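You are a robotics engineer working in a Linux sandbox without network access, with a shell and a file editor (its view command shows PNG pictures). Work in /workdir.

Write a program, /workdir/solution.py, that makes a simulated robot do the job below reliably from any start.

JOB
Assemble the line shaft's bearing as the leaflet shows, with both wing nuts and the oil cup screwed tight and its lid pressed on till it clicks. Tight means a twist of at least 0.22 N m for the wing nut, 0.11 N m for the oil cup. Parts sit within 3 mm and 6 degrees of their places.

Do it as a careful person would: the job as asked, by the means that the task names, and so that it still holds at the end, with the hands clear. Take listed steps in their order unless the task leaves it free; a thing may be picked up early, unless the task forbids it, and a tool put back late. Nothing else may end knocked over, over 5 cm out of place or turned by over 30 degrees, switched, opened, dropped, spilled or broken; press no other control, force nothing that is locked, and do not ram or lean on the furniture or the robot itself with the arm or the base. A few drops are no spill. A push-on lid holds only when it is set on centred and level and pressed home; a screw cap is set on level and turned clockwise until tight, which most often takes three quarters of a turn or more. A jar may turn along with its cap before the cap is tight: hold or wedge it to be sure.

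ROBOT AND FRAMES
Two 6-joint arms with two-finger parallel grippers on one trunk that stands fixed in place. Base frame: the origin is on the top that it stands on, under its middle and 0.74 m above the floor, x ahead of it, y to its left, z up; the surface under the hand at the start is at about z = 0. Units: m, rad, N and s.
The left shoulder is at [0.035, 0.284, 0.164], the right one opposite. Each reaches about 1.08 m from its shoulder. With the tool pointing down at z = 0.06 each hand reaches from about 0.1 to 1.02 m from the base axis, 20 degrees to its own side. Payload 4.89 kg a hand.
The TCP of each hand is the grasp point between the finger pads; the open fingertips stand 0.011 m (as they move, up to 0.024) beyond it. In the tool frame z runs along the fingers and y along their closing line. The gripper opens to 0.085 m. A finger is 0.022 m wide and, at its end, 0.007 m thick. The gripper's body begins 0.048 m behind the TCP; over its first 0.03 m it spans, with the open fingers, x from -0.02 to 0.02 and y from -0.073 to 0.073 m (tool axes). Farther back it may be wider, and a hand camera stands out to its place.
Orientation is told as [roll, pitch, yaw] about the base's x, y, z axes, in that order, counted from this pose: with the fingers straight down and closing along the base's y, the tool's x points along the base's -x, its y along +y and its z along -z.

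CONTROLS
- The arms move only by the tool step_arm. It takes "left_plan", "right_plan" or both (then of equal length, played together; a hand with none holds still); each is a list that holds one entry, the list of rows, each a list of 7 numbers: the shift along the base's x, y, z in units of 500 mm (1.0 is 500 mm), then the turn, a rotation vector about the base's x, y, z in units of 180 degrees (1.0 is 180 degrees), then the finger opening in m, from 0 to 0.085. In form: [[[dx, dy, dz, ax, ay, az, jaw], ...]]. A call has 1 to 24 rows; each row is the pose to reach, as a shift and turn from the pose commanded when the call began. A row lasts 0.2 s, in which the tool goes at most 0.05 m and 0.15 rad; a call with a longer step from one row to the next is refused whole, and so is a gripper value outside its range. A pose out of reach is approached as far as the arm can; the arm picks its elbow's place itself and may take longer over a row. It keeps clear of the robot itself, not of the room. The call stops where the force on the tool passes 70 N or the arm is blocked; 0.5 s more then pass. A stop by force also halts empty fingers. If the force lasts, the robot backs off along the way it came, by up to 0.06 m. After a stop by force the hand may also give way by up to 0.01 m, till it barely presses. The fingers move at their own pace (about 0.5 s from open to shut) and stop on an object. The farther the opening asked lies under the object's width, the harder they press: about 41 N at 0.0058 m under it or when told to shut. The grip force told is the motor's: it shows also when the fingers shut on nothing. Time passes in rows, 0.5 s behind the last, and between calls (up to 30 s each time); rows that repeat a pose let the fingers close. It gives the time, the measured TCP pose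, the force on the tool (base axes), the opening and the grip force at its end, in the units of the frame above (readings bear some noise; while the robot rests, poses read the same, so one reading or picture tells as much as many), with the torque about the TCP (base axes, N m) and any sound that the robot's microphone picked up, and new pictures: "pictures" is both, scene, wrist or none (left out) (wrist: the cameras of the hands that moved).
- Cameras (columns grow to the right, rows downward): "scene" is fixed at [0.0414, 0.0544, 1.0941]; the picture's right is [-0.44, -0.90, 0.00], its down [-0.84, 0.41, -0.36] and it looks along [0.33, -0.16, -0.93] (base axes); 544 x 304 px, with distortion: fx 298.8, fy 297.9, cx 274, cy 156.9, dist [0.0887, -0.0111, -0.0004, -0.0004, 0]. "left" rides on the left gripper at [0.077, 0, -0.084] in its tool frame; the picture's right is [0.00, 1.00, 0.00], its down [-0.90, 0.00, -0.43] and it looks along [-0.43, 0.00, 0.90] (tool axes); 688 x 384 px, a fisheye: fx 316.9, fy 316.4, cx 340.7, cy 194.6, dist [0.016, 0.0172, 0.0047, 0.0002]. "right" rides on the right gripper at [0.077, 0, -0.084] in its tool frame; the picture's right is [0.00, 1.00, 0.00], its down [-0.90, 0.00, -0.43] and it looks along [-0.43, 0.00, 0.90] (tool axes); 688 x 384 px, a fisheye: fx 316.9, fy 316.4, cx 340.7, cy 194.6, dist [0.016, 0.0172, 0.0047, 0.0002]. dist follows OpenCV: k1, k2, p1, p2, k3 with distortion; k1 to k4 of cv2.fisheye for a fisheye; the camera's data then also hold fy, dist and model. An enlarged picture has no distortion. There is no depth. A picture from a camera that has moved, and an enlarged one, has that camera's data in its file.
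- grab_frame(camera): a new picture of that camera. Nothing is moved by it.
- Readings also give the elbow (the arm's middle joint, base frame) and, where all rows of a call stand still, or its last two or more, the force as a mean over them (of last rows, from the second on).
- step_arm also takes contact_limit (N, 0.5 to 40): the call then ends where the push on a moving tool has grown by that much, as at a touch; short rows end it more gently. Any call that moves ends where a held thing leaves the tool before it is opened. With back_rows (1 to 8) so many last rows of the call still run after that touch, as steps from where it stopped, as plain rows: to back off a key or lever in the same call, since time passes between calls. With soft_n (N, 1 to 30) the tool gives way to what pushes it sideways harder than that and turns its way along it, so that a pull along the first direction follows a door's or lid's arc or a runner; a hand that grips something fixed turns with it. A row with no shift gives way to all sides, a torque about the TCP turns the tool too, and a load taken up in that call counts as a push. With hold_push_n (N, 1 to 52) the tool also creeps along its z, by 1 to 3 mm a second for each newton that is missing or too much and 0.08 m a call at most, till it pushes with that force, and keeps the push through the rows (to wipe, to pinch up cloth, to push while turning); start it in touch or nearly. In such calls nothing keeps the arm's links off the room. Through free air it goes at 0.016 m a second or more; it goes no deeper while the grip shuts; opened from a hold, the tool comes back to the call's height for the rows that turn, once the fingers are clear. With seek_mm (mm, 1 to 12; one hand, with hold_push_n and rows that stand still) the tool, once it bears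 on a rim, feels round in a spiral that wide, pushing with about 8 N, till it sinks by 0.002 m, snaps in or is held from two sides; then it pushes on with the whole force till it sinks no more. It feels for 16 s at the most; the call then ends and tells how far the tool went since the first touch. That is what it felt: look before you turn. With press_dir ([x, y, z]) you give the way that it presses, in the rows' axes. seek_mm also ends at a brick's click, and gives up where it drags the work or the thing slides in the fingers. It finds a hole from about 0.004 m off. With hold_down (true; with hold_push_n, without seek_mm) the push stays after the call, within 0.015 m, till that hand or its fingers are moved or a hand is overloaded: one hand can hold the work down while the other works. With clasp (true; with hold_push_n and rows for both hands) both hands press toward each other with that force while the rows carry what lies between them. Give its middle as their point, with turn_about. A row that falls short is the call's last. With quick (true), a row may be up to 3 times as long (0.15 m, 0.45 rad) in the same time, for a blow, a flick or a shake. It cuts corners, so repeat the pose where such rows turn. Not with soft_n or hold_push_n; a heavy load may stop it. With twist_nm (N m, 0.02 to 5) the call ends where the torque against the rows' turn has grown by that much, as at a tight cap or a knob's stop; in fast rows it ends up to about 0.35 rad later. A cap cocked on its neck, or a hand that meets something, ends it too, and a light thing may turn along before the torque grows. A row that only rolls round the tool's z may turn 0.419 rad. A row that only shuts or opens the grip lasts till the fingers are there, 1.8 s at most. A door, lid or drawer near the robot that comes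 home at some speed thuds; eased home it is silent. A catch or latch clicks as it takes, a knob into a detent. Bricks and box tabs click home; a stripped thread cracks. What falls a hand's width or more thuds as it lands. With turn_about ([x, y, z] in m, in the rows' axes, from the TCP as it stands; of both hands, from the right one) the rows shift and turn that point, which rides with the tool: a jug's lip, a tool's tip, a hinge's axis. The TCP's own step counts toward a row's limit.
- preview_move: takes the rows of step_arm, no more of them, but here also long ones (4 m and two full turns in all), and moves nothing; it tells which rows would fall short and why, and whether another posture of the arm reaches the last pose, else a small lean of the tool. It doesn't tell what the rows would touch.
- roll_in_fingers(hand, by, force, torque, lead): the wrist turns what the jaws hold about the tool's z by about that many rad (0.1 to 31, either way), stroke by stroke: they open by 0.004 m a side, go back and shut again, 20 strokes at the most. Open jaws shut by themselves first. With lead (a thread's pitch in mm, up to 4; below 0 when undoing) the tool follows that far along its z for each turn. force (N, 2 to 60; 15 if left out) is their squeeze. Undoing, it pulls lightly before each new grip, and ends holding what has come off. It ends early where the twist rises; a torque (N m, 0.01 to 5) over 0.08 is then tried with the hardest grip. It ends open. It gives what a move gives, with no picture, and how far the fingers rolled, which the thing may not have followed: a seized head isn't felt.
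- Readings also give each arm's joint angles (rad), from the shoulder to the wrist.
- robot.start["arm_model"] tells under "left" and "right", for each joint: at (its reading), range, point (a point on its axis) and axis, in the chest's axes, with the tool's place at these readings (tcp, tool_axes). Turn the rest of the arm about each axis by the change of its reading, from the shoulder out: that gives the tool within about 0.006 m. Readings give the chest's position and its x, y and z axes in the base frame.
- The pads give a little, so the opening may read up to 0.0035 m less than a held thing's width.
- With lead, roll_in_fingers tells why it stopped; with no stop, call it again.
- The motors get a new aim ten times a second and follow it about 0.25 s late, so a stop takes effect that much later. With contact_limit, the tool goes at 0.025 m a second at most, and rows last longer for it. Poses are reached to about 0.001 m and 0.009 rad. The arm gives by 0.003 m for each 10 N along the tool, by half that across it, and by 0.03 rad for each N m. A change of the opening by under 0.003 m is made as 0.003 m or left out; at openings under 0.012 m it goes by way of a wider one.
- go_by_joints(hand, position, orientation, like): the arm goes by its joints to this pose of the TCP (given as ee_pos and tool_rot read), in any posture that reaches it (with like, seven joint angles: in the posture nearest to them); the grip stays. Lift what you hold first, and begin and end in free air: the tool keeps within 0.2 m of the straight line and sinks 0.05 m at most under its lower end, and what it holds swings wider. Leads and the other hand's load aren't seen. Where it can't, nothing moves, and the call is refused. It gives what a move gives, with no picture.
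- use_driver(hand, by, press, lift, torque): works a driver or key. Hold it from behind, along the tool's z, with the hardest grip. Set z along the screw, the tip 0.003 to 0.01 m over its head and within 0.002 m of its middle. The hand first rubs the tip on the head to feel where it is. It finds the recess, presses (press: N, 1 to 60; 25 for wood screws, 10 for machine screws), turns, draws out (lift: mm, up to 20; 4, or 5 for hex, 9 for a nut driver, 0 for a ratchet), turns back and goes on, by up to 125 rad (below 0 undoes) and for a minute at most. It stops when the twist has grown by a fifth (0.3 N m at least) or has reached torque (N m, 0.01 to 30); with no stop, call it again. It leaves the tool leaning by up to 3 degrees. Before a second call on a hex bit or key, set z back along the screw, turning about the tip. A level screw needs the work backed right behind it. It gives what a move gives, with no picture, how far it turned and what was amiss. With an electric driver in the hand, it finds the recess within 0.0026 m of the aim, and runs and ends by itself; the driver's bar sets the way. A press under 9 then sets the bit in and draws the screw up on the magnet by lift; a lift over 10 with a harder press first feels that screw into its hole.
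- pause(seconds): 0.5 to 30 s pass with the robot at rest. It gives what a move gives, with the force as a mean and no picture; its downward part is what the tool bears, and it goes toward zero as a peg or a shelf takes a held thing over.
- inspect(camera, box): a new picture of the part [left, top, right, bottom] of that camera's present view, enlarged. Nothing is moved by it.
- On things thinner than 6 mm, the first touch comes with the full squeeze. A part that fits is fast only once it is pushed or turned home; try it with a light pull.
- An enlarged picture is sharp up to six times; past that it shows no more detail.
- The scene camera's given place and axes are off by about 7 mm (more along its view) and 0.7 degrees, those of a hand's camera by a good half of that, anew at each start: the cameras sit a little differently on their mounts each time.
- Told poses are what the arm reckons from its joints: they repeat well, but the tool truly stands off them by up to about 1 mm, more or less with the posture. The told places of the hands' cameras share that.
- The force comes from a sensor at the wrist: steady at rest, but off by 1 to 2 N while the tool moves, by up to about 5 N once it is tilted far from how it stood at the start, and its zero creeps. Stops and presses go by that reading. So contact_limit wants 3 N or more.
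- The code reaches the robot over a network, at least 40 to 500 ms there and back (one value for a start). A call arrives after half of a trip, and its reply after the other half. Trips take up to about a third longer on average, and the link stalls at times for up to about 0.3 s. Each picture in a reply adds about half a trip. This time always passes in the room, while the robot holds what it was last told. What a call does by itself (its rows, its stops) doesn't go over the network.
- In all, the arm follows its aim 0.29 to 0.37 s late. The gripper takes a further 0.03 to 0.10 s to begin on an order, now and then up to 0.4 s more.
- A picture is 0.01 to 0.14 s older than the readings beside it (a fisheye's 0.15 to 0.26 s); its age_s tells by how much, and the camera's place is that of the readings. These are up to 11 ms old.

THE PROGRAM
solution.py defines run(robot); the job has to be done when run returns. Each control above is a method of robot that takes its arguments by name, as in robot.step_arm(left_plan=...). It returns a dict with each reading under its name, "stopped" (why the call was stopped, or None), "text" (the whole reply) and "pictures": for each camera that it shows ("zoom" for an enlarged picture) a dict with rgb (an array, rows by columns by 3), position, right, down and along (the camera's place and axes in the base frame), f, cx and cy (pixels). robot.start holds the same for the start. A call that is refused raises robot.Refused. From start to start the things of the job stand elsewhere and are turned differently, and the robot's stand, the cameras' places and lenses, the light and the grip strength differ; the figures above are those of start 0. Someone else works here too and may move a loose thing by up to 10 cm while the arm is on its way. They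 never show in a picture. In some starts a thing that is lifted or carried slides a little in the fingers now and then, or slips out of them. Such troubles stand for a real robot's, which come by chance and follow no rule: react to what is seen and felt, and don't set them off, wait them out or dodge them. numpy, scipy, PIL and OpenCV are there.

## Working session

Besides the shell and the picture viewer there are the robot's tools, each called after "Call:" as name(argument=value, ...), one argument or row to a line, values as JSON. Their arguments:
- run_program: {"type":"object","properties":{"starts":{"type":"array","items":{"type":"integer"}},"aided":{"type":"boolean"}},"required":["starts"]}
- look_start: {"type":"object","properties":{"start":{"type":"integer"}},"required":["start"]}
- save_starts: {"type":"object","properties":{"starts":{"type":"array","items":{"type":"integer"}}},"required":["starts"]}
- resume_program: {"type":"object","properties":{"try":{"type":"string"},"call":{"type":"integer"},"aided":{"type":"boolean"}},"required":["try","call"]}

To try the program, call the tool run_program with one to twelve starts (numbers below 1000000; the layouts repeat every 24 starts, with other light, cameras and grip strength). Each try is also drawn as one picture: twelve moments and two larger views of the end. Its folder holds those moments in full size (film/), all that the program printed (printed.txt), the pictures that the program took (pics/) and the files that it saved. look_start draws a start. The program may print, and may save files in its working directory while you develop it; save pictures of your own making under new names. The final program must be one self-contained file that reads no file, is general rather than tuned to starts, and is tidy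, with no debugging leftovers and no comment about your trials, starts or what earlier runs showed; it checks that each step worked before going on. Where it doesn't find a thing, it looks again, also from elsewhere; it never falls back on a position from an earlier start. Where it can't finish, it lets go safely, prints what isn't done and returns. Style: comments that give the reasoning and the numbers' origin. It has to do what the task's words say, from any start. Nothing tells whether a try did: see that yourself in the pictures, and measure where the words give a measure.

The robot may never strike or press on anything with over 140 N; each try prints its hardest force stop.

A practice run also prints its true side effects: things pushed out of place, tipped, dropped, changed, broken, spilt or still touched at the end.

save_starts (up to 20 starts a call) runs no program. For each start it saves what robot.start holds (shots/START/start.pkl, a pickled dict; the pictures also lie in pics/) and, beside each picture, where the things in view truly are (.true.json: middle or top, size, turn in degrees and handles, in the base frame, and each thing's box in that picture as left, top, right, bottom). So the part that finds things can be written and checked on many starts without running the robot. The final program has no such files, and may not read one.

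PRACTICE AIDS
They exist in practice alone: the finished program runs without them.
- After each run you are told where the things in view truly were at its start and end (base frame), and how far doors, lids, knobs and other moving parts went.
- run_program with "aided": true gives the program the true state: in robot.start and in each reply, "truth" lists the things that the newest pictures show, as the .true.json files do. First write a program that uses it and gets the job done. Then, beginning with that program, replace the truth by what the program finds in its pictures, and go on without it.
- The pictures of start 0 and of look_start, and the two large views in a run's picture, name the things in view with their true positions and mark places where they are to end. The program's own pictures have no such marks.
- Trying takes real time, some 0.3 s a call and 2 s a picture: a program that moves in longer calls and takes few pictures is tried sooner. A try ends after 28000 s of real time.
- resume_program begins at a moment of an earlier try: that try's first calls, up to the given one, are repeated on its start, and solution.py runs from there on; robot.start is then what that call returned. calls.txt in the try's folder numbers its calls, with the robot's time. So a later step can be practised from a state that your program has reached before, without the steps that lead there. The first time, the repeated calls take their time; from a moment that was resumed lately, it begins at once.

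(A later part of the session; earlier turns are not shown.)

```bash
cd /workdir; cat dev/p1_*.py dev/p2_*.py
```

```text
"""Assembles the line shaft's bearing with two arms and their hand cameras.

The leaflet's order is: lower half brass, shaft, upper half brass, two spacers, yoke, two wing
nuts, oil cup, lid. Every step goes the same way:

1. Find the part. Models of the kit are matched with the edges in pictures from several sides,
   first from high above, then from close by. The bare pedestal also calibrates the cameras.
2. Take it so that it can be mounted. One that lies the wrong way up changes hands in the air.
3. Hold it over its place while both cameras measure part and place together, and lower it by
   feel. Nuts and cup are then screwed till the twist is there, the lid pressed till it clicks.
4. Look at the result. Whatever went wrong, the hands are emptied and the step is begun again
   from new pictures.

Lengths are in metres and in the base frame unless they are marked as mm. Poses are 4 x 4 matrices.
"""
import collections
import contextlib
import functools
import itertools
import operator
import re

import cv2
import numpy as np
from numpy.lib.stride_tricks import sliding_window_view
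from scipy import ndimage
from scipy.sparse import csgraph
from scipy.spatial.transform import Rotation

MM = 0.001
X, Y, Z = np.eye(3)
first = operator.itemgetter(0)


# ------------------------------------------------------------------ geometry

def unit(v):
    v = np.asarray(v, float)
    return v / (np.linalg.norm(v, axis=-1, keepdims=True) + 1e-12)


def turn(vector):
    return Rotation.from_rotvec(vector).as_matrix()


def rotvec(R):
    return Rotation.from_matrix(R).as_rotvec()


def pose(R=np.eye(3), p=(0, 0, 0)):
    """A 4 x 4 pose, or a stack of them."""
    R, p = np.asarray(R), np.asarray(p)
    T = np.zeros(np.broadcast_shapes(R.shape[:-2], p.shape[:-1]) + (4, 4))
    T[..., :3, :3], T[..., :3, 3], T[..., 3, 3] = R, p, 1
    return T


def shift(v):
    return pose(p=v)


def spin(vector):
    return pose(turn(vector))


def back(tool, by):
    """A tool's pose drawn back along its fingers."""
    return tool @ shift(-by * Z)


def screwed(T, axis, by, pitch=0.0):
    """A pose turned clockwise about the plumb line through a point, sinking as on a thread."""
    by = np.asarray(by)[..., None]
    return shift(axis - by * pitch / (2 * np.pi) * Z) @ spin(-by * Z) @ shift(-axis) @ T


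def inv(T):
    return np.linalg.inv(T)


def apply(T, points):
    """Points carried by a pose; a stack of poses gives a stack of point sets."""
    points = np.asarray(points)
    origin = T[..., :3, 3] if points.ndim == 1 else T[..., None, :3, 3]
    return points @ np.swapaxes(T[..., :3, :3], -1, -2) + origin


def frame(y, z, p=(0, 0, 0)):
    """The pose with this z axis whose y axis lies nearest to the one given."""
    z = unit(z)
    x = unit(np.cross(y, z))
    return pose(np.stack(np.broadcast_arrays(x, np.cross(z, x), z), -1), p)


def angle(a, b):
    return np.arccos(np.clip(np.sum(unit(a) * unit(b), -1), -1, 1))


def gap(A, B):
    """Distance and angle between two poses."""
    return (np.linalg.norm(A[:3, 3] - B[:3, 3]),
            np.linalg.norm(rotvec(A[:3, :3] @ B[:3, :3].T)))


def whole(values):
    return np.rint(values).astype(int)


def mm(*lengths):
    return np.array(lengths) * MM


def shares(steps):
    """Even steps from 0, which is left out, to 1."""
    steps = max(1, int(np.ceil(steps)))
    return np.arange(1, steps + 1) / steps


def between(A, B, share):
    """The poses at such shares of the straight way from A to B."""
    s = np.asarray(share)[..., None]
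    R = turn(s * rotvec(B[:3, :3] @ A[:3, :3].T)) @ A[:3, :3]
    return pose(R, A[:3, 3] + s * (B[:3, 3] - A[:3, 3]))


def heading(a):
    return np.stack([np.cos(a), np.sin(a), np.zeros_like(a)], -1)


def circle(count):
    return np.arange(count) * 2 * np.pi / count


def sphere(count):
    """Directions spread evenly all round (a Fibonacci lattice)."""
    k = np.arange(count)
    z = 1 - (2 * k + 1) / count
    return heading(k * np.pi * (3 - 5 ** 0.5)) * np.sqrt(1 - z * z)[:, None] + z[:, None] * Z


# -------------------------------------------------------------------- shapes

def outline_distance(outline, points):
    """Signed distance of 2-d points from a polygon, below zero inside."""
    nearest = np.full(points.shape[:-1], np.inf)
    inside = np.zeros(points.shape[:-1], bool)
    for a, b in zip(outline, np.roll(outline, -1, 0)):
        e, d = b - a, points - a
        s = np.clip(d @ e / (e @ e), 0, 1)
        nearest = np.minimum(nearest, np.linalg.norm(d - s[..., None] * e, axis=-1))
        if e[1]:
            crosses = (a[1] > points[..., 1]) != (b[1] > points[..., 1])
            inside ^= crosses & (d[..., 0] < d[..., 1] * e[0] / e[1])
    return np.where(inside, -nearest, nearest)


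class Solid:
    """An outline (mm) drawn out from low to high or, without them, spun about an axis.

    Drawn out along z it is given as (x, y), along y as (x, z); spun, as (radius, height).
    """
    FACETS = 40

    def __init__(self, outline, low=None, high=None, axis='z', at=(0, 0, 0)):
        outline = np.array(outline, float) * MM
        if cv2.contourArea(outline.astype(np.float32), oriented=True) < 0:
            outline = outline[::-1]
        self.outline = outline
        self.span = None if low is None else (low * MM, high * MM)
        self.order = [0, 1, 2] if axis == 'z' else [0, 2, 1]
        self.at = np.array(at) * MM

    def edges(self):
        """Each edge as its two ends and the normals of the two faces that meet there."""
        o = self.outline
        along = unit(np.roll(o, -1, 0) - o)
        normal = np.stack([along[:, 1], -along[:, 0]], 1)
        found = []
        for a, b, before, n in zip(o, np.roll(o, -1, 0), np.roll(normal, 1, 0), normal):
            if self.span:
                low, high = self.span
                found += [[(*a, low), (*a, high), (*before, 0), (*n, 0)],
                          [(*a, low), (*b, low), (*n, 0), -Z], [(*a, high), (*b, high), (*n, 0), Z]]
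                continue
            half = np.pi / self.FACETS
            for t in circle(self.FACETS):
                def spun(v, by):
                    return v[0] * np.cos(t + by), v[0] * np.sin(t + by), v[1]
                if a[0] > 0:
                    found.append([spun(a, -half), spun(a, half), spun(before, 0), spun(n, 0)])
                if a[0] + b[0] > 0 and abs(n[0]) > 0.05:
                    found.append([spun(a, 0), spun(b, 0), spun(n, -half), spun(n, half)])
        found = np.array(found)[..., self.order]
        found[:, :2] += self.at
        return found

    def distance(self, axes):
        """Signed distance on the grid that three coordinate lists span."""
        u, v, w = (axes[k] - self.at[k] for k in self.order)
        if self.span:
            flat = outline_distance(self.outline, np.stack(np.meshgrid(u, v, indexing='ij'), -1))
            flat = flat[:, :, None].astype(np.float32)
            end = np.maximum(self.span[0] - w, w - self.span[1]).astype(np.float32)
            d = (np.hypot(np.maximum(flat, 0), np.maximum(end, 0))
                 + np.minimum(np.maximum(flat, end), 0))
        else:
            # The axis is no surface, so the outline's points on it are moved past it.
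            outline = np.where((self.outline[:, :1] == 0) & [True, False], -1.0, self.outline)
            radius, step = np.hypot(u[:, None], v), 0.1 * MM
            radii = np.arange(0, radius.max() + 2 * step, step)
            table = outline_distance(outline, np.stack(np.meshgrid(radii, w, indexing='ij'), -1))
            d = table.astype(np.float32)[np.rint(radius / step).astype(int)]
        return d.transpose(self.order)


class Shape:
    """A rigid thing: points along its edges to match with pictures, and a distance grid
    that tells what is hidden and what would collide.

    It looks the same 'fold' times in a turn about its z axis (0: it is round), and with
    'flips' also upside down. 'only' picks the edge points that are to be matched.
    """
    SIGHTS = sphere(400)

    def __init__(self, solids, holes=(), voxel=0.5 * MM, spacing=MM, fold=2, flips=False,
                 only=None):
        self.fold, self.flips, self.sketches = fold, flips, {}
        edges = np.concatenate([s.edges() for s in solids])
        corners = edges[:, :2].reshape(-1, 3)
        self.low, self.high = corners.min(0), corners.max(0)
        self.middle = (self.low + self.high) / 2
        self.radius = np.linalg.norm(corners - self.middle, axis=1).max()
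        self.voxel, self.origin = voxel, self.low - 12 * voxel
        axes = [np.arange(a, b + 12.5 * voxel, voxel) for a, b in zip(self.origin, self.high)]
        self.grid = solids[0].distance(axes)
        for s in solids[1:]:
            self.grid = np.minimum(self.grid, s.distance(axes))
        for s in holes:
            self.grid = np.maximum(self.grid, -s.distance(axes))
            rims = s.edges()
            rims[:, 2:] *= -1
            rims[:, 2:, 2] *= -1
            edges = np.concatenate([edges, rims])
        self.grid = np.ascontiguousarray(self.grid)

        a, b, n1, n2 = edges.transpose(1, 0, 2)
        length = np.linalg.norm(b - a, axis=1)
        count = np.maximum(1, np.rint(length / spacing)).astype(int)
        k = np.repeat(np.arange(len(edges)), count)
        s = np.concatenate([(np.arange(c) + 0.5) / c for c in count])
        points = a[k] + s[:, None] * (b - a)[k]
        outward = unit(n1 + n2)[k]
        # Edges that lie buried where two solids join are dropped.
        keep = ((self.distance(points + 1.2 * voxel * outward) > 0.3 * voxel)
                & (np.abs(self.distance(points)) < voxel))
        keep &= only(points) if only else True
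        k = k[keep]
        self.points, self.outward = points[keep], outward[keep]
        self.tangent, self.normals = unit(b - a)[k], (n1[k], n2[k])
        self.length = (length / count)[k]
        self.sharp = angle(n1, n2)[k] > np.radians(28)
        # A few points that stand for the whole surface: evenly spread ones, and the outermost.
        cell = np.floor(self.points / (self.radius / 6)).astype(int)
        self.skin = self.points[np.union1d(np.unique(cell, axis=0, return_index=True)[1],
                                           (self.points @ sphere(60).T).argmax(0))]

    def distance(self, points):
        """Signed distance from the surface; outside the grid a close lower bound."""
        index = (points.reshape(-1, 3) - self.origin) / self.voxel
        within = np.clip(index, 0, np.array(self.grid.shape) - 1)
        d = ndimage.map_coordinates(self.grid, within.T, order=1, prefilter=False)
        beyond = np.linalg.norm(index - within, axis=1) * self.voxel
        rim = 12 * self.voxel
        d = np.where(beyond > 0, np.sqrt(d * d + beyond * (beyond + 2 * rim)), d)
        return d.reshape(points.shape[:-1])

    def hides(self, points, eye):
        """Whether the shape stands between each of the points and the eye."""
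        ray = unit(eye - points)
        with np.errstate(divide='ignore', invalid='ignore'):
            ends = np.stack([self.low - points, self.high - points]) / ray
        enter = np.maximum(np.nanmax(ends.min(0), 1), 0)
        leave = np.minimum(np.nanmin(ends.max(0), 1), np.linalg.norm(eye - points, axis=1))
        hidden = leave > enter
        s = enter[hidden, None] + (leave - enter)[hidden, None] * np.linspace(0.15, 1, 24) ** 2
        probes = points[hidden, None] + s[..., None] * ray[hidden, None]
        index = np.rint((probes - self.origin) / self.voxel).astype(int)
        hidden[hidden] = (self.grid[tuple(index.transpose(2, 0, 1))] < -0.4 * self.voxel).any(1)
        return hidden

    def visible(self, eye, every=1):
        """Which edge points show from the eye, and which of these lie on a contour."""
        sight = eye - self.points
        front1, front2 = (np.sum(n * sight, 1) > 0 for n in self.normals)
        contour = front1 != front2
        k = np.flatnonzero(contour | (self.sharp & front1))[::every]
        k = k[~self.hides(self.points[k] + 0.7 * self.voxel * self.outward[k], eye)]
        return k, contour[k]

    def sketch(self, sight, count=48):
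        """A few edge points that stand for the look from one of SIGHTS, and the length of
        edge that shows from there."""
        if sight not in self.sketches:
            direction = self.SIGHTS[sight]
            k, contour = self.visible(self.middle + 0.27 * direction, 2)
            length = self.length[k] * np.linalg.norm(np.cross(self.tangent[k], direction), axis=1)
            run = np.cumsum(np.r_[0, length * np.where(contour, 1.0, 0.6)])
            chosen = np.r_[0, k][np.searchsorted(run, (np.arange(count) + 0.5) / count * run[-1])]
            self.sketches[sight] = chosen, run[-1]
        return self.sketches[sight]

    def twins(self, steps=24):
        """The poses, in its own frame, in which it looks the same."""
        turns = spin(circle(self.fold or steps)[:, None] * Z)
        if self.flips:
            flip = shift(self.middle) @ spin(np.pi * X) @ shift(-self.middle)
            turns = np.concatenate([turns, turns @ flip])
        return turns

    def apart(self, A, B):
        """How far the shape's rim is from pose to pose, whichever way round it is."""
        moved = np.linalg.norm(apply(A, self.middle) - apply(B, self.middle), axis=-1)
        R = np.swapaxes(A[..., None, :3, :3], -1, -2) @ B[..., None, :3, :3]
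        R = R @ self.twins(60)[:, :3, :3]
        cosine = (np.trace(R, axis1=-2, axis2=-1).max(-1) - 1) / 2
        return moved + self.radius * np.arccos(np.clip(cosine, -1, 1))


def box(x, y, z, at=(0, 0, 0)):
    """A block of x by y mm about a middle, between the two heights z."""
    corners = np.array([(-1, -1), (1, -1), (1, 1), (-1, 1)]) * (x / 2, y / 2)
    return Solid(corners, *z, at=at)


def mirrored(half):
    """A whole outline from its half at x above 0."""
    return list(half) + [(-x, z) for x, z in half[::-1]]


def hexagon(radius, start=0.0):
    return radius * heading(circle(6) + start)[:, :2]


def ring(inner, outer, low, high, at=(0, 0, 0)):
    return Solid([(inner, low), (outer, low), (outer, high), (inner, high)], at=at)


def half_octagon(across):
    """The outline of a half brass: half an octagon, less the 25.6 mm bore."""
    a, b = across / 2, across / 2 * np.tan(np.pi / 8)
    bore = 12.8 * heading(np.linspace(0, -np.pi, 17))[:, :2]
    return [(-a, 0), (-a, -b), (-b, -a), (b, -a), (a, -b), (a, 0)] + bore.tolist()


@functools.cache
def shapes():
    """The kit, in mm, as measured from the hand cameras' pictures. Each part's z axis points
    up when it is mounted, except the shaft's, which runs along it."""
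    stud = [(0, 60), (5, 60), (5, 98.6), (4, 100), (0, 100)]
    block = mirrored([(8, 46), (19.3, 57.3), (19.3, 65.2), (76, 65.2), (76, 30)])
    shaft = [(12.5, 29), (17.8, 29), (17.8, 34.8), (12.5, 34.8), (12.5, 54), (11.5, 55), (0, 55)]
    spacer = [(5.55, 0), (12.4, 0), (13.05, 0.6), (13.05, 11.4), (12.4, 12), (5.55, 12)]
    yoke = mirrored([(8.5, 7), (16, 0), (74.8, 0), (74.8, 11.8), (40, 11.8), (22, 20.7)])
    hub = [(5.3, 0.9), (6.15, 0), (10, 0), (8.85, 11), (5.3, 11)]
    wing = [(8.6, 2), (21.9, 12.1), (21.8, 21), (18, 24.8), (12.2, 23.9), (7, 11)]
    cup = [(0, 0), (3.6, 0), (3.6, 7), (8, 7), (8, 11.7), (14.9, 15.9), (14.9, 38), (12.65, 38),
           (12.65, 18), (0, 18)]
    lid = [(0, 0), (11.5, 0), (12.45, 1), (12.45, 6), (16, 6), (16, 9), (7, 11), (7, 20),
           (5.5, 23), (0, 23)]
    peg = [(0, 9), (4.4, 9), (4.4, 17), (3.2, 18.5), (0, 18.5)]
    board = box(199.5, 219.5, (0, 10))
    cradles = [box(8, width, (9, top), (x, -62 + y, 0)) for x in (-5, 85)
               for width, top, y in ((52, 19, 0), (6, 29.5, -16), (6, 29.5, 16))]
    sockets = [ring(4.1, 14.1, 9, 20, (74, 30, 0)), ring(12, 19.1, 9, 20, (74, -50, 0))]
    easel = Solid([(-97, 0), (97, 0), (97, 265), (75, 265)], -210, 210, 'y')
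    fine, coarse = dict(voxel=0.35 * MM, spacing=0.7 * MM), dict(voxel=MM, spacing=1.5 * MM)
    rough = dict(voxel=4 * MM, spacing=4 * MM, fold=1)

    def low_front(points):
        return (points[:, 0] < 0.66 * points[:, 2] - 0.095) & (points[:, 2] < 0.1)

    def low_corners(points):
        """Only these tell whether the leaflet has been moved sideways."""
        return low_front(points) & (np.abs(points[:, 1]) > 0.17)

    return {
        'pedestal': Shape(
            [box(240, 130, (0, 22)), box(208, 55, (22, 35)), Solid(block, -20, 20, 'y')]
            + [Solid(stud, at=(x, 0, 0)) for x in (-60, 60)]
            + [Solid(hexagon(8.7), 31, 38.5, at=(x, 0, 0)) for x in (-91.5, 91.5)], **coarse),
        'leaflet': Shape([easel], only=low_front, **rough),
        'leaflet corners': Shape([easel], only=low_corners, **rough),
        'left board': Shape([board, *cradles] + [Solid(peg, at=(-62, y, 0)) for y in (-5, 55)],
                            fold=1, **coarse),
        'right board': Shape([board, *sockets] + [Solid(peg, at=(30, y, 0)) for y in (-10, 70)],
                             fold=1, **coarse),
        'brass': Shape([Solid(half_octagon(38), -20.9, 20.9, 'y'),
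                        Solid(half_octagon(49.7), 20.8, 25.9, 'y'),
                        Solid(half_octagon(49.7), -25.9, -20.8, 'y')]),
        'shaft': Shape([Solid(shaft + [(r, -z) for r, z in shaft[::-1]])], fold=0, flips=True),
        'spacer': Shape([Solid(spacer)], fold=0, flips=True, **fine),
        'yoke': Shape([Solid(yoke, -19.7, 19.7, 'y'), ring(4.1, 14, 15, 38.3)],
                      [ring(0, 5.75, 0, 11.8, (x, 0, 0)) for x in (-60, 60)]),
        'nut': Shape([Solid(hub), Solid(wing, -2.1, 2.1, 'y'),
                      Solid([(-x, z) for x, z in wing], -2.1, 2.1, 'y')], **fine),
        'cup': Shape([Solid(cup), Solid(hexagon(10), 6, 11)], fold=6, **fine),
        'lid': Shape([Solid(lid)], fold=0, **fine),
    }
```

```bash
cd /workdir; cat dev/p3_*.py dev/p4_*.py
```

```text
# ---------------------------------------------------------------------- arms

# Link lengths, as robot.start['arm_model'] gives them: upper arm, forearm, the offsets of
# upper arm and wrist from the first axis, the wrist's cross link, and wrist to TCP.
UPPER_ARM, FOREARM, UPPER_OFFSET, WRIST_OFFSET, WRIST_LINK, TOOL = (
    0.425, 0.392, 0.138, 0.134, 0.100, 0.242)
DOWN = np.diag([-1.0, 1.0, -1.0])  # the tool's axes at roll = pitch = yaw = 0
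# A hand's camera in the tool frame, as the robot's description gives it.
LENS = frame([-0.9025, 0, -0.4307], [-0.4307, 0, 0.9025], [0.077, 0, -0.0845])
WIDE = 0.085  # the jaws' full opening
ROW_SHIFT, ROW_TURN = 0.045, 0.14  # just under what one row may do


def rows_needed(A, B, step=ROW_SHIFT):
    """How many rows, of at most that length, the straight way between two poses takes."""
    return np.max(np.divide(gap(A, B), (step, ROW_TURN)))


def fingertip(jaw):
    """How far the fingertips stand beyond the TCP. They swing on 57.5 mm links, which gives
    the stated 11 mm when open and 24 mm when shut."""
    return np.sqrt(0.0575 ** 2 - (jaw / 2 - 0.0057) ** 2) - 0.033


@functools.lru_cache(64)
def gripper_boxes(jaw):
    """The hand as boxes (pose in the tool frame, half sizes), measured in the other hand's
    pictures. The two pads come first."""
    tip, y = fingertip(jaw), jaw / 2
    swing = (WIDE - jaw) / WIDE

    def link(a, b, width, thickness, s):
        a, b = (np.array([0, s * v[0], v[1]]) for v in (a, b))
        return frame(Y, b - a, (a + b) / 2), (width / 2, thickness / 2, np.linalg.norm(b - a) / 2)

    hinge, knuckle = (y + 0.0075, tip - 0.0445), (y + 0.0255, tip - 0.051)
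    outer = (0.0635 - 0.008 * swing, -0.094 + 0.024 * swing)
    links = [((y + 0.0035, tip - 0.0375), (y + 0.0035, tip), 0.022, 0.007),
             ((y + 0.010, tip - 0.040), (y + 0.010, tip - 0.006), 0.015, 0.007),
             ((y + 0.001, tip - 0.0445), (knuckle[0] + 0.004, knuckle[1]), 0.028, 0.015),
             ((0.0132, -0.077), hinge, 0.036, 0.013), (outer, knuckle, 0.026, 0.013)]
    return [link(*v, s) for v in links for s in (1, -1)] + [
        (shift([0, 0, -0.068]), (0.020, 0.036, 0.020)),  # palm
        (shift([0, 0, -0.130]), (0.038, 0.042, 0.045)),  # body
        (shift([-0.045, 0, -0.104]), (0.010, 0.020, 0.020)),  # plug
        (pose(turn(-0.445 * Y), [0.082, 0, -0.098]), (0.015, 0.022, 0.014))]  # camera


@functools.lru_cache(64)
def gripper_points(jaw):
    """Points on the hand's surface, densest on the fingertips."""
    found = []
    for k, (T, half) in enumerate(gripper_boxes(jaw)):
        spacing = 0.0045 if k < 2 else 0.007 if k < 4 else 0.012 if k < 10 else 0.02
        axes = [np.linspace(-h, h, int(np.ceil(2 * h / spacing)) + 1) for h in half]
        grid = np.stack(np.meshgrid(*axes), -1).reshape(-1, 3)
        found.append(apply(T, grid[(np.abs(grid) > np.array(half) - 1e-6).any(1)]))
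    return np.concatenate(found)


def gripper_distance(jaw, points, skip=0):
    """Distance of points (tool frame) from the hand, leaving out its first boxes."""
    nearest = np.full(points.shape[:-1], np.inf)
    for T, half in gripper_boxes(jaw)[skip:]:
        d = np.abs(apply(inv(T), points)) - half
        outside = np.linalg.norm(np.maximum(d, 0), axis=-1)
        nearest = np.minimum(nearest, outside + np.minimum(d.max(-1), 0))
    return nearest


class Kinematics:
    """One arm in the posture it starts in: elbow up, wrist not flipped."""

    # Spheres along the links: from joint, to joint, radius, count. The joints are numbered
    # as joints() returns them. The first 16 spheres are base, shoulder and upper arm, the
    # last 12 the wrist's end and the hand.
    LINKS = [(0, 1, 0.068, 3), (1, 2, 0.062, 3), (2, 3, 0.056, 10), (3, 4, 0.058, 3),
             (4, 5, 0.043, 10), (5, 6, 0.043, 4), (6, 7, 0.043, 3), (7, 8, 0.042, 5),
             (9, 9, 0.022, 1), (10, 11, 0.022, 3), (12, 13, 0.022, 3)]
    RADII = np.concatenate([[r] * n for _, _, r, n in LINKS])

    def __init__(self, start, name):
        model = start['arm_model'][name]
        self.side = -1 if name == 'left' else 1
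        self.base = np.array(start['chest position']) + model['point'][0]
        self.limits = np.delete(np.array(model['range']), 2, 0) + [0.03, -0.03]
        # Stay clear of the stretched elbow and of the wrist's singular posture. Bent by more
        # than 2.5 rad, the wrist brings the fingers' knuckles up against its own housing.
        self.limits[2, 0], self.limits[4] = 0.3, (0.25, 2.5)

    def joints(self, q):
        """The tool's pose, and the joints' places from the foot to the fingers."""
        q = np.moveaxis(np.asarray(q), -1, 0)[..., None]
        ahead = heading(self.side * q[0][..., 0])
        across = np.cross(Z, ahead)
        aside = self.side * across

        def leaning(a):
            return ahead * np.sin(a) + Z * np.cos(a)

        pitch = q[1] + q[2] - q[3]
        link = leaning(pitch + np.pi / 2)
        z = -leaning(pitch) * np.sin(q[4]) + aside * np.cos(q[4])
        x = -link * np.cos(q[5]) - self.side * np.cross(z, link) * np.sin(q[5])
        y = np.cross(z, x)
        shoulder = self.base + UPPER_OFFSET * aside
        elbow = shoulder + UPPER_ARM * leaning(q[1])
        inner = elbow - 0.131 * aside
        wrist = inner + FOREARM * leaning(q[1] + q[2])
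        cross = wrist + (WRIST_OFFSET - 0.007) * aside
        hub = cross + WRIST_LINK * link
        tcp = hub + TOOL * z
        places = [self.base * (1, 1, 0.2) + 0 * z, self.base + 0 * z, shoulder, elbow, inner,
                  wrist, cross, hub, tcp - 0.1 * z, tcp + 0.08 * x - 0.098 * z,
                  tcp + 0.05 * y - 0.075 * z, tcp + 0.03 * y,
                  tcp - 0.05 * y - 0.075 * z, tcp - 0.03 * y]
        return pose(np.stack([x, y, z], -1), tcp), places

    def spheres(self, q):
        T, at = self.joints(q)
        return T, np.stack([at[a] + s * (at[b] - at[a]) for a, b, _, n in self.LINKS
                            for s in np.linspace(0, 1, n)], -2)

    def allowed(self, q):
        """Within the joints' ranges, with the wrist ahead of the first axis."""
        pitch = q[..., 1] + q[..., 2] - q[..., 3]
        reach = (UPPER_ARM * np.sin(q[..., 1]) + FOREARM * np.sin(q[..., 1] + q[..., 2])
                 + WRIST_LINK * np.cos(pitch))
        return ((q > self.limits[:, 0]) & (q < self.limits[:, 1])).all(-1) & (reach > 0.05)

    def solve(self, T):
        """Joint angles for tool poses; not a number where there are none."""
        x, z = T[..., :3, 0], T[..., :3, 2]
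        hub = T[..., :3, 3] - TOOL * z - self.base
        with np.errstate(invalid='ignore'):
            reach = np.sqrt(hub[..., 0] ** 2 + hub[..., 1] ** 2 - WRIST_OFFSET ** 2)
            yaw = np.arctan2(hub[..., 1], hub[..., 0]) - np.arctan2(self.side * WRIST_OFFSET, reach)
            ahead = heading(yaw)
            bend = np.arccos(self.side * np.sum(np.cross(Z, ahead) * z, -1))
            pitch = np.arctan2(-np.sum(z * ahead, -1), -z[..., 2])
            link = ahead * np.cos(pitch)[..., None] - Z * np.sin(pitch)[..., None]
            roll = self.side * np.arctan2(-np.sum(x * np.cross(z, link), -1), -np.sum(x * link, -1))
            u, v = reach - WRIST_LINK * np.cos(pitch), hub[..., 2] + WRIST_LINK * np.sin(pitch)
            elbow = np.arccos((u * u + v * v - UPPER_ARM ** 2 - FOREARM ** 2)
                              / (2 * UPPER_ARM * FOREARM))
            lift = np.arctan2(u, v) - np.arctan2(FOREARM * np.sin(elbow),
                                                 UPPER_ARM + FOREARM * np.cos(elbow))
        q = np.stack([self.side * yaw, lift, elbow, lift + elbow - pitch, bend, roll], -1)
        return np.where(self.allowed(q)[..., None], q, np.nan)

    def self_clearance(self, spheres):
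        """How far the arm is from where the robot refuses to fold it further. The spare
        gaps are those at which preview_move begins to object."""
        least = np.inf
        for a, b, spare in ((slice(32, None), slice(0, 16), 0.025),  # hand and upper arm
                            (slice(24, 32), slice(0, 3), 0.042),  # wrist and base
                            (slice(40, None), slice(19, 28), 0.02)):  # fingers and forearm
            d = np.linalg.norm(spheres[..., a, None, :] - spheres[..., None, b, :], axis=-1)
            d -= self.RADII[a, None] + self.RADII[b] + spare
            least = np.minimum(least, d.min((-1, -2)))
        return least


# ------------------------------------------------------- pictures and fitting

class View:
    """An enlarged picture from a hand's camera, with where the hand stood."""

    def __init__(self, picture, arm):
        self.rgb, self.arm = picture['rgb'], arm
        self.f, self.centre = picture['f'], np.array([picture['cx'], picture['cy']])
        self.told = frame(picture['down'], picture['along'], picture['position'])
        self.hands = [(a.tool.copy(), a.width) for a in (arm, arm.other)]
        self.tool = self.hands[0][0]
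        self.slopes = {}

    @property
    def T(self):
        return self.told @ self.arm.mount

    @property
    def eye(self):
        return self.T[:3, 3]

    def project(self, points):
        local = apply(inv(self.T), points)
        return self.f * local[..., :2] / np.maximum(local[..., 2:], 1e-3) + self.centre

    def rays(self, pixels):
        local = (np.asarray(pixels, float) - self.centre) / self.f
        return unit(np.concatenate([local, np.ones_like(local[..., :1])], -1)) @ self.T[:3, :3].T

    def ground(self, pixels, height):
        """Where the pixels' rays meet a level plane."""
        rays = self.rays(pixels)
        return self.eye + rays * (height - self.eye[2]) / np.minimum(rays[..., 2:], -1e-3)

    def sees(self, points, others=()):
        """Whether points lie in the picture, hidden neither by a hand nor by the things."""
        pixels = self.project(points)
        seen = ((pixels > 3) & (pixels < np.array(self.rgb.shape[1::-1]) - 4)).all(-1)
        seen &= ~hands_hide(self.hands, self.eye, points)
        for other in others:
            into = inv(other.T)
            seen[seen] = ~other.shape.hides(apply(into, points[seen]), apply(into, self.eye))
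        return seen

    def image(self, level):
        """The picture halved so many times."""
        return cv2.pyrDown(self.image(level - 1)) if level else self.rgb.astype(np.float32)

    def slope(self, level):
        if level not in self.slopes:
            self.slopes[level] = colour_slopes(self.image(level))
        return self.slopes[level]


def hands_hide(hands, eye, points):
    """Whether a finger or palm of the hands (pose, opening) is between eye and points."""
    hidden = np.zeros(points.shape[:-1], bool)
    for tool, jaw in hands:
        own = np.linalg.norm(apply(inv(tool), eye) - LENS[:3, 3]) < 0.02
        for T, half in gripper_boxes(jaw)[:11 if own else None]:
            into = inv(tool @ T)
            start = apply(into, eye)
            ray = apply(into, points) - start + 1e-12
            a, b = (-np.array(half) - start) / ray, (half - start) / ray
            enter, leave = np.minimum(a, b).max(-1), np.maximum(a, b).min(-1)
            hidden |= (enter < leave) & (enter < 0.995) & (leave > 0)
    return hidden


def blur(image, sigma):
    return cv2.GaussianBlur(image, (0, 0), sigma)


def colour_slopes(image):
    """Gradients of log brightness and of two log colour ratios. Logarithms make them
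    independent of the exposure; the ratios count more because shadows hardly change them."""
    mix = np.array([[1 / 3, 1 / 3, 1 / 3], [2.5, -2.5, 0], [0, 1.5, -1.5]], np.float32)
    logs = cv2.transform(np.log(blur(image, 0.9) + 10), mix)
    return [cv2.Sobel(logs, cv2.CV_32F, *d, scale=1 / 8) for d in ((1, 0), (0, 1))]


def sample(image, pixels):
    pixels = np.asarray(pixels, np.float32)
    return cv2.remap(image, pixels[..., 0], pixels[..., 1], cv2.INTER_LINEAR,
                     borderMode=cv2.BORDER_REPLICATE)


FAINT = 0.035  # a colour gradient, per pixel, between wood grain and a part's edge


class Edges:
    """The edges of a shape that one view should show."""

    def __init__(self, view, shape, T, others=(), most=260):
        self.view = view
        every = max(1, int(np.count_nonzero(shape.sharp) / (2.2 * most)))
        k, contour = shape.visible(apply(inv(T), view.eye), every)
        seen = view.sees(apply(T, shape.points[k]), others)
        self.share = seen.mean() if len(k) else 0.0
        self.pixel = np.linalg.norm(apply(T, shape.middle) - view.eye) / view.f  # its size there
        self.index, self.contour = k[seen], contour[seen]
        self.points, self.tangent = shape.points[self.index], shape.tangent[self.index]
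        self.weight = shape.length[self.index] * np.where(self.contour, 1.0, 0.6)
        self.weight /= max(self.weight.sum(), 1e-9)

    def search(self, T, reach):
        """Look to both sides of each edge point for the picture's edge. Gives the points, the
        way across them, how far along that the edge lies, and how clear it is (0 to 1)."""
        view = self.view
        points = apply(T, self.points)
        across = unit(np.cross(self.tangent @ T[:3, :3].T, points - view.eye))
        pixels = view.project(points)
        step = view.project(points + reach * across) - pixels
        size = np.median(np.linalg.norm(step, axis=1))
        level = int(np.clip(np.log2(size / 3.0), 0, 3))
        s = np.linspace(-1, 1, 17)
        where = (pixels[:, None] + s[:, None] * step[:, None]) / 2 ** level
        gx, gy = (sample(g, where) for g in view.slope(level))
        nx, ny = unit(step).T[:, :, None, None]
        normal = np.sum((gx * nx + gy * ny) ** 2, -1)
        total = np.sum(gx * gx + gy * gy, -1)
        strength = np.sqrt(normal)
        clear = (normal / (total + 1e-9)) ** 3 * normal / (normal + FAINT ** 2)
        left, mid, right = strength[:, :-2], strength[:, 1:-1], strength[:, 2:]
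        merit = clear[:, 1:-1] * ((mid >= left) & (mid >= right)) * np.exp(-1.5 * s[1:-1] ** 2)
        rows, best = np.arange(len(points)), (merit * mid ** 0.3).argmax(1)
        a, b, c = left[rows, best], mid[rows, best], right[rows, best]
        fine = np.clip((c - a) / (2 * (2 * b - a - c) + 1e-9), -0.5, 0.5)
        return points, across, (s[best + 1] + fine / 8) * reach, merit[rows, best]


def fit(things, views, reaches, others=(), calibrate=False, wobble=0.4 * MM):
    """Move the things till their edges lie on the pictures' edges.

    There is one round of least squares for each of the 'reaches', which tell how far from the
    model an edge is looked for. Each thing has a shape, a pose T and 'leeway': how far its pose
    may stray from where it began, as three angles and three shifts in its own axes. Every view
    may be off by about 'wobble', as the arms' reckoning is. With 'calibrate' the cameras' mounts
    are fitted too. Sets each thing's 'match', the mean clearness of its edges.
    """
    arms = list({v.arm.name: v.arm for v in views}.values()) if calibrate else []
    first_view, first_arm = 6 * len(things), 6 * len(things) + 3 * len(views)
    leeway = np.concatenate([t.leeway for t in things] + [[wobble] * 3] * len(views)
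                            + [[0.01] * 3 + [0.005] * 3] * len(arms))
    state = np.zeros(len(leeway))
    state[first_arm:] = [x for a in arms for x in (*rotvec(a.mount[:3, :3]), *a.mount[:3, 3])]
    for n, reach in enumerate(reaches):
        if n % 3 == 0:
            pairs = [(i, j, Edges(v, t.shape, t.T, [o for o in others if o is not t]))
                     for i, t in enumerate(things) for j, v in enumerate(views)]
            pairs = [p for p in pairs if len(p[2].points) >= 12]
        if not pairs:
            break
        rows, offsets, weights, matches = [], [], [], np.zeros((len(things), 2))
        for i, j, edges in pairs:
            thing, slot = things[i], slice(first_view + 3 * j, first_view + 3 * j + 3)
            wide = max(reach, 2 * edges.pixel)
            points, across, offset, clear = edges.search(shift(state[slot]) @ thing.T, wide)
            row = np.zeros((len(points), len(state)))
            local = across @ thing.T[:3, :3]
            lever = edges.points - thing.shape.middle
            row[:, 6 * i:6 * i + 6] = np.hstack([np.cross(lever, local), local])
            row[:, slot] = across
            if calibrate:
                k, T = first_arm + 6 * arms.index(views[j].arm), views[j].T
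                local = across @ T[:3, :3]
                row[:, k:k + 6] = -np.hstack([np.cross(apply(inv(T), points), local), local])
            rows.append(row / wide)
            offsets.append(offset / wide)
            # Neighbouring points err alike, so a whole outline counts as 60 readings.
            weights.append(60 * edges.share * edges.weight * clear / 0.3 ** 2)
            matches[i] += edges.share * (edges.weight @ clear), edges.share
        J, r, w = np.concatenate(rows), np.concatenate(offsets), np.concatenate(weights)
        step = np.zeros(len(state))
        for scale in (1.0, 0.4, 0.25):
            trust = w / (1 + ((r - J @ step) / scale) ** 2)
            step = np.linalg.solve(J.T @ (J * trust[:, None]) + np.diag(leeway ** -2.0),
                                   J.T @ (trust * r) - state / leeway ** 2)
        state += step
        for thing, d, (total, share) in zip(things, step[:first_view].reshape(-1, 6), matches):
            middle = thing.shape.middle
            thing.T = thing.T @ shift(middle + d[3:]) @ spin(d[:3]) @ shift(-middle)
            thing.match, thing.shown = total / max(share, 1e-6), share
        for arm, d in zip(arms, step[first_arm:].reshape(-1, 6)):
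            arm.mount = arm.mount @ pose(turn(d[:3]), d[3:])
```

```bash
cd /workdir; cat dev/p5_*.py
```

```text
# ----------------------------------------------------------- room and motion

class Trouble(Exception):
    """A step did not work; the caller may look again and try anew."""


class NoWay(Trouble):
    """No way to a pose keeps its distance from everything."""


class Thing:
    """Something on the table, with its shape and pose."""

    def __init__(self, kind, T, leeway=None):
        self.kind, self.shape, self.T = kind, shapes()[kind], T
        # No picture tells how a round part is turned about its axis.
        self.leeway = leeway or (0.5, 0.5, 0.5 if self.shape.fold else 1e-4, 0.02, 0.02, 0.02)
        self.match = 0.0  # how well its edges lay on the pictures' at the last fit
        self.shown = 0.0  # and how many views' worth of them was in sight
        self.merit = 0.0  # how likely it was to be real when a survey found it

    @property
    def middle(self):
        return apply(self.T, self.shape.middle)

    @property
    def skin(self):
        return apply(self.T, self.shape.skin)

    def distance(self, points):
        return self.shape.distance(apply(inv(self.T), points))


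FAR = 0.06  # distances from things are only worked out up to this


def distance_from(things, points, far=FAR):
    """Distance of points from the table top and the things on it."""
    nearest = np.minimum(points[..., 2], far)
    flat = points.reshape(-1, 3)
    low, high = flat.min(0, initial=9), flat.max(0, initial=-9)
    for thing in things:
        middle = thing.middle
        if np.linalg.norm(np.clip(middle, low, high) - middle) > thing.shape.radius + far:
            continue
        local = apply(inv(thing.T), points)
        close = ((local > thing.shape.low - far) & (local < thing.shape.high + far)).all(-1)
        if close.any():
            nearest[close] = np.minimum(nearest[close], thing.shape.distance(local[close]))
    return nearest


def distance_from_unseen(things, points):
    """Distance of points from the room that isn't surveyed: behind the leaflet, and where the
    table ends 0.3 m beyond the boards' middles. Furniture there is taken to be 0.2 m high."""
    inside = 0.75 - points[..., 0]
    for y in [t.middle[1] for t in things if 'board' in t.kind]:
        inside = np.minimum(inside, 0.3 + np.sign(y) * (y - points[..., 1]))
    return np.maximum(inside, points[..., 2] - 0.2)


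# The scene camera's pole, as spheres: its foot at the origin, then leaning back.
POLE = np.array([(0, 0, 0.03, 0.05), (0.015, 0, 0.075, 0.045)]
                + [(-0.22 * h, 0, 0.1 + h, 0.028) for h in np.arange(0, 0.7, 0.04)])
JOINT_COST = np.array([0.5, 0.5, 0.4, 0.25, 0.25, 0.12])  # about metres of travel per radian
BODY_GAP = 0.015  # more than the spheres' error in telling where the robot objects
SETTLE = 1.0  # the arm creeps on for about a second after a move, and pictures lag
STAND_OFF = 0.05  # the last stretch to a grasp is made straight, after a look from its start
SPARES = (0.006, 0.003)  # opening to spare at each side of a part: usually, and in a tight spot
RELEASE = 0.003  # and in letting go


class Arm(Kinematics):
    """Moves one arm and keeps its readings."""

    def __init__(self, robot, name, things):
        super().__init__(robot.start, name)
        self.robot, self.name, self.things = robot, name, things
        self.other = None
        self.lens = robot.start['pictures'][name]
        self.mount = np.eye(4)  # where the camera truly sits, from where it is told to be
        self.held = self.grip = None  # the part in the hand, and its pose in the tool frame
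        self.span = None  # its width between the pads
        self.jaw = WIDE
        self.heard = []
        self.barred = np.empty((0, 6))  # postures that the robot would not go to
        self.rest = pose(DOWN, (0.33, -0.5 * self.side, 0.33))  # out of the other arm's way
        self.rest_q = self.solve(self.rest)
        self.read(robot.start)
        self.aim = self.tool  # the pose last commanded; rows count from it

    def read(self, reply):
        def value(key):
            return np.array(reply[f'{self.name}_{key}'])
        self.tool = pose(Rotation.from_euler('xyz', value('tool_rot')).as_matrix() @ DOWN,
                         value('ee_pos'))
        self.q = np.delete(value('joint angles'), 2)
        self.width = float(value('gripper_width'))
        self.force, self.torque = value('contact_force'), value('torque')
        if self.held:
            self.held.T = self.tool @ self.grip

    def call(self, control, **arguments):
        try:
            reply = getattr(self.robot, control)(**arguments)
        except self.robot.Refused as refusal:
            raise Trouble(f'the robot refused: {refusal}') from None
        self.heard += re.findall('heard: (.*)', reply['text'])
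        self.read(reply)
        self.other.read(reply)
        return reply

    def pause(self, seconds):
        return self.call('pause', seconds=seconds)

    def rows(self, poses):
        poses = np.array(poses)
        turns = rotvec(poses[:, :3, :3] @ self.aim[:3, :3].T) / np.pi
        shifts = (poses[:, :3, 3] - self.aim[:3, 3]) / 0.5
        rows = np.hstack([shifts, turns, np.full((len(poses), 1), self.jaw)])
        return {self.name + '_plan': [rows.tolist()]}

    def follow(self, poses, **options):
        """Play the poses as rows. Gives the last reply."""
        while len(poses):
            # A row tells its turn from the call's start, so a call has to stay under half a turn.
            turns = np.cumsum([gap(a, b)[1] for a, b in zip([self.aim, *poses], poses[:24])])
            count = np.count_nonzero(turns < 3.0)
            reply = self.call('step_arm', **self.rows(poses[:count]), **options)
            start, self.aim, poses = self.aim, poses[count - 1], poses[count:]
            if 'out of reach' in reply['text']:
                reply['stopped'] = reply['stopped'] or 'out of reach'
                self.barred = np.vstack([self.barred, self.q])
            reply['stopped'] = reply['stopped'] or ''
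            # After a touch the robot aims at where it got to on the line; after other stops,
            # at where it stands.
            if "row's line" in reply['stopped']:
                way, gone = (self.aim - start)[:3, 3], (self.tool - start)[:3, 3]
                self.aim = between(start, self.aim, gone @ way / (way @ way + 1e-12))
                break
            if reply['stopped'] or 'hold_push_n' in options:
                self.aim = self.tool
                break
        return reply

    def line(self, T, step=ROW_SHIFT, **options):
        """Go straight to a pose, in rows of the given length."""
        return self.follow(between(self.aim, T, shares(rows_needed(self.aim, T, step))), **options)

    def arrive(self, T):
        """Go straight to a pose in free air, and make up for what the arm stays short of it."""
        self.line(T, 0.01)
        self.follow([self.aim] * 2)
        if gap(self.tool, T)[0] > MM:
            self.aim = self.tool
            self.line(T, 0.01)

    def feel_to(self, T, step, limit=6):
        """Go straight to a pose, but no further than a touch. The force sensor may stop a move
        without one, so it is tried twice. Gives how much of the way is left."""
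        for _ in range(2):
            stopped = self.line(T, step, contact_limit=limit)['stopped']
            if not stopped or gap(self.aim, T)[0] < 0.003:
                break
        return gap(self.aim, T)[0]

    def rolled(self, T):
        """How far the wrist is rolled clockwise from where it would be at a pose."""
        return self.side * (self.q[5] - self.solve(T)[5])

    def set_jaw(self, jaw):
        self.jaw = float(np.clip(jaw, 0, WIDE))
        return self.follow([self.aim] * 2)

    def check_load(self):
        """If the fingers have shut further, the part is gone. It is first sought straight below."""
        if self.held and self.width < max(0.002, self.span - 0.007):
            part, self.held = self.held, None
            below = shift(np.arange(0, 0.5, 0.002)[:, None] * -Z) @ part.T
            others = [t for t in self.things if t is not part]
            room = distance_from(others, apply(below, part.shape.skin))
            part.T = below[np.argmax(room.min(1) < -0.002)]
            raise Trouble(f'the {part.kind} has slipped out')

    def carry(self, T, step=ROW_SHIFT):
        """Go straight to a pose with a part in the hand."""
        reply = self.line(T, step)
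        self.check_load()
        if reply['stopped']:
            raise Trouble(f'the {self.name} arm was stopped: {reply["stopped"]}')

    def withdraw(self, by=STAND_OFF):
        self.line(back(self.aim, by), 0.01)

    def let_go(self, spare=RELEASE, by=STAND_OFF):
        self.held = None
        self.set_jaw(self.span + 2 * spare)
        self.withdraw(by)

    def shunned(self, q):
        """Whether postures are like one at which the robot would go no further."""
        alike = np.abs(q[..., None, :] - self.barred) < (0.1, 0.1, 0.1, 0.1, 0.1, 0.3)
        return alike.all(-1).any(-1)

    def park(self):
        """Go to rest; after the other arm, if that one is in the way."""
        if max(gap(self.aim, self.rest)) > 0.02:
            try:
                self.travel(self.rest)
            except NoWay:
                self.other.travel(self.other.rest)
                self.travel(self.rest)

    def clearances(self, q, things=None, other=None):
        """For postures: the gap to the robot itself, of the links to the room, and of the
        hand and its load to the room. 'other' is the other arm's posture, if not the present."""
        things = [t for t in (self.things if things is None else things) if t is not self.held]
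        T, spheres = self.spheres(q)
        radii, points = self.RADII, gripper_points(round(self.width, 3))[::6]
        if self.held:
            middle = apply(self.grip, self.held.shape.middle)
            spheres = np.concatenate([spheres, apply(T, middle)[..., None, :]], -2)
            radii = np.append(radii, self.held.shape.radius)
            points = np.vstack([points, apply(self.grip, self.held.shape.skin[::4])])
        other = self.other.spheres(self.other.q if other is None else other)[1]
        fixed = np.vstack([POLE, np.c_[other, self.RADII + 0.01]])
        apart = np.linalg.norm(spheres[..., 3:, None, :] - fixed[:, :3], axis=-1)
        body = np.minimum((apart - radii[3:, None] - fixed[:, 3]).min((-1, -2)) - 0.025,
                          self.self_clearance(spheres[..., :len(self.RADII), :]))
        known = distance_from(things, spheres[..., 8:40, :], 0.1) - radii[8:40]
        unseen = distance_from_unseen(things, spheres[..., 26:42, :]) - radii[26:42]
        links = np.minimum(known.min(-1), unseen.min(-1))
        return body, links, distance_from(things, apply(T, points)).min(-1)

    def route(self, goal):
        """Postures from here to the goal's: sought among few waypoints, then among many, and
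        at last with half the usual gaps."""
        for count, caution in ((40, 1.0), (200, 1.0), (300, 0.5)):
            way = self.shortest_way(goal, count, caution)
            if way is not None:
                return way
        raise NoWay(f'no free way for the {self.name} arm')

    def shortest_way(self, goal, count, caution):
        """The shortest way over so many waypoints that keeps its distance, or None.

        The ends may lie close to things; away from them the wanted gap grows to 35 mm, which
        leaves room for a thing that has been moved."""
        ends = np.array([self.q, goal])
        tools = self.joints(ends)[0]
        at_ends = np.array(self.clearances(ends))
        # Waypoints: the ends drawn back and raised, and postures mixed from these at random.
        random = np.random.default_rng(count)
        near = self.solve(np.concatenate([shift(up * Z) @ back(tools, by) for by in (0, 0.06, 0.13)
                                          for up in (0, 0.04, 0.09, 0.16, 0.25) if by + up]))
        near = np.vstack([ends, near[self.allowed(near)]])
        a, b = random.choice(near, (2, count))
        mixed = a + random.random(a.shape) * (b - a)
        upright = np.array([0, -0.15, 1.65, 1.5, np.pi / 2, 0])
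        mixed[:, 1:5] += random.random((count, 1)) ** 2 * (upright - mixed)[:, 1:5]
        mixed += random.normal(0, 0.15, mixed.shape)
        nodes = np.vstack([near, mixed[self.allowed(mixed)]])

        def leg(a, b):
            return np.linspace(a, b, int(np.abs((b - a) * JOINT_COST).max() / 0.015) + 2)

        def free(q):
            away = np.linalg.norm(self.joints(q)[0][:, None, :3, 3] - tools[:, :3, 3], axis=-1)
            wanted = (at_ends[:, None] - 0.003 + 0.2 * caution ** 2 * away).min(-1)
            wanted = np.minimum(wanted, caution * np.array([[BODY_GAP], [0.035], [0.035]]))
            near_end = np.abs(q[:, None] - ends).max(-1).min(-1) < 0.15
            return (np.array(self.clearances(q)) >= wanted).all(0) & (
                near_end | self.allowed(q) & ~self.shunned(q))

        nodes = np.vstack([ends, nodes[2:][free(nodes[2:])]])
        cost = np.linalg.norm((nodes[:, None] - nodes) * JOINT_COST, axis=-1) + 0.02
        checked = set()
        for _ in range(4 * count):
            before = csgraph.dijkstra(cost, indices=1, return_predecessors=True)[1]
            if before[0] < 0:
                break
            way = [0]
            while way[-1] != 1:
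                way.append(before[way[-1]])
            for a, b in zip(way, way[1:]):
                if (a, b) not in checked and not free(leg(nodes[a], nodes[b])).all():
                    cost[a, b] = cost[b, a] = np.inf
                    break
                checked.add((a, b))
            else:
                return np.vstack([leg(nodes[a], nodes[b]) for a, b in zip(way, way[1:])])
        return None

    def travel(self, T):
        """Go to a pose through free air."""
        for _ in range(2):
            goal = self.solve(T)
            if np.isnan(goal).any():
                raise Trouble(f'a pose is out of reach of the {self.name} arm')
            poses = self.joints(self.route(goal))[0]
            poses[0], poses[-1] = self.aim, T
            rows = [self.aim]
            for here, ahead in zip(poses, [*poses[1:], None]):
                if ahead is None or rows_needed(rows[-1], ahead) > 1:
                    rows += list(between(rows[-1], here, shares(rows_needed(rows[-1], here))))
            reply = self.follow(rows[1:])
            self.check_load()
            if reply['stopped']:
                raise Trouble(f'the {self.name} arm was stopped: {reply["stopped"]}')
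            if gap(self.tool, T)[0] < 0.006 and gap(self.tool, T)[1] < 0.04:
                return
            self.pause(1.0)
            self.aim = self.tool
        raise Trouble(f'the {self.name} arm did not arrive')

    def picture(self, point, half):
        """An enlarged picture of so much room to each side of a point."""
        local = apply(inv(self.tool @ LENS @ self.mount), point)
        lens, off_axis = self.lens, angle(local, Z)
        radius = off_axis * np.polyval([*lens['dist'][::-1], 1], off_axis ** 2) * lens['f']
        centre = radius * unit(local[:2]) + (lens['cx'], lens['cy'])
        size = np.array(lens['rgb'].shape[1::-1])
        reach = np.arctan2(half, np.linalg.norm(local)) * lens['f']
        reach = np.clip(reach, size[0] / 12, size[1] / 2)  # past six times it would show no more
        centre = np.clip(centre, reach, size - reach)
        corners = np.rint(np.r_[centre - reach, centre + reach]).astype(int).tolist()
        return View(self.robot.inspect(camera=self.name, box=corners)['pictures']['zoom'], self)

    def viewpoints(self, point, distance, slants, rolls=12):
        """Tool poses whose camera looks at the point from these slants off the vertical, with
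        the point well clear of the fingers; and their postures."""
        sights = np.array([np.sin(s) * heading(a) - np.cos(s) * Z for s in slants
                           for a in circle(12 if s else 1)])
        cameras = frame(heading(circle(rolls))[:, None], sights, point - distance * sights)
        tools = (cameras @ spin(-0.2 * X) @ inv(LENS)).reshape(-1, 4, 4)
        q = self.solve(tools)
        valid = ~np.isnan(q).any(1) & ~self.shunned(q)
        return tools[valid], q[valid]

    def look(self, point, half, distance=0.22, slants=(0, 0.3, 0.55), cost=None):
        """Move the camera to a handy place and take an enlarged picture of a point.
        'cost' rates tool poses beside the length of the way to them."""
        for away, leaning in ((distance, slants), (1.4 * distance, (0, 0.3, 0.6, 0.9))):
            tools, q = self.viewpoints(point, away, leaning)
            way = np.linalg.norm((q - self.q) * JOINT_COST, axis=1)
            order = np.argsort(way + cost(tools) if cost else way)
            for batch in np.array_split(order, len(order) // 20 + 1):
                body, links, hand = self.clearances(q[batch])
                for k in batch[(body > BODY_GAP + 0.005) & (links > 0.035) & (hand > 0.03)]:
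                    if self.in_sight(q[k], point):
                        self.travel(tools[k])
                        self.pause(SETTLE)
                        return self.picture(point, half)
        raise Trouble(f'the {self.name} camera finds no place to look from')

    def in_sight(self, q, point):
        """Whether no arm and no tall thing stands between the camera and the point."""
        T, spheres = self.spheres(q)
        sight = np.linspace(apply(T, LENS[:3, 3]), point, 14)[2:-2]
        links = np.vstack([spheres[:32], self.other.spheres(self.other.q)[1][:41]])
        radii = np.r_[self.RADII[:32], self.RADII[:41]]
        tall = [t for t in self.things if t.shape.radius > 0.1 and t.distance(point) > 0.01]
        return ((np.linalg.norm(sight[:, None] - links, axis=-1) - radii).min() > 0.015
                and distance_from(tall, sight).min() > 0.006)
```

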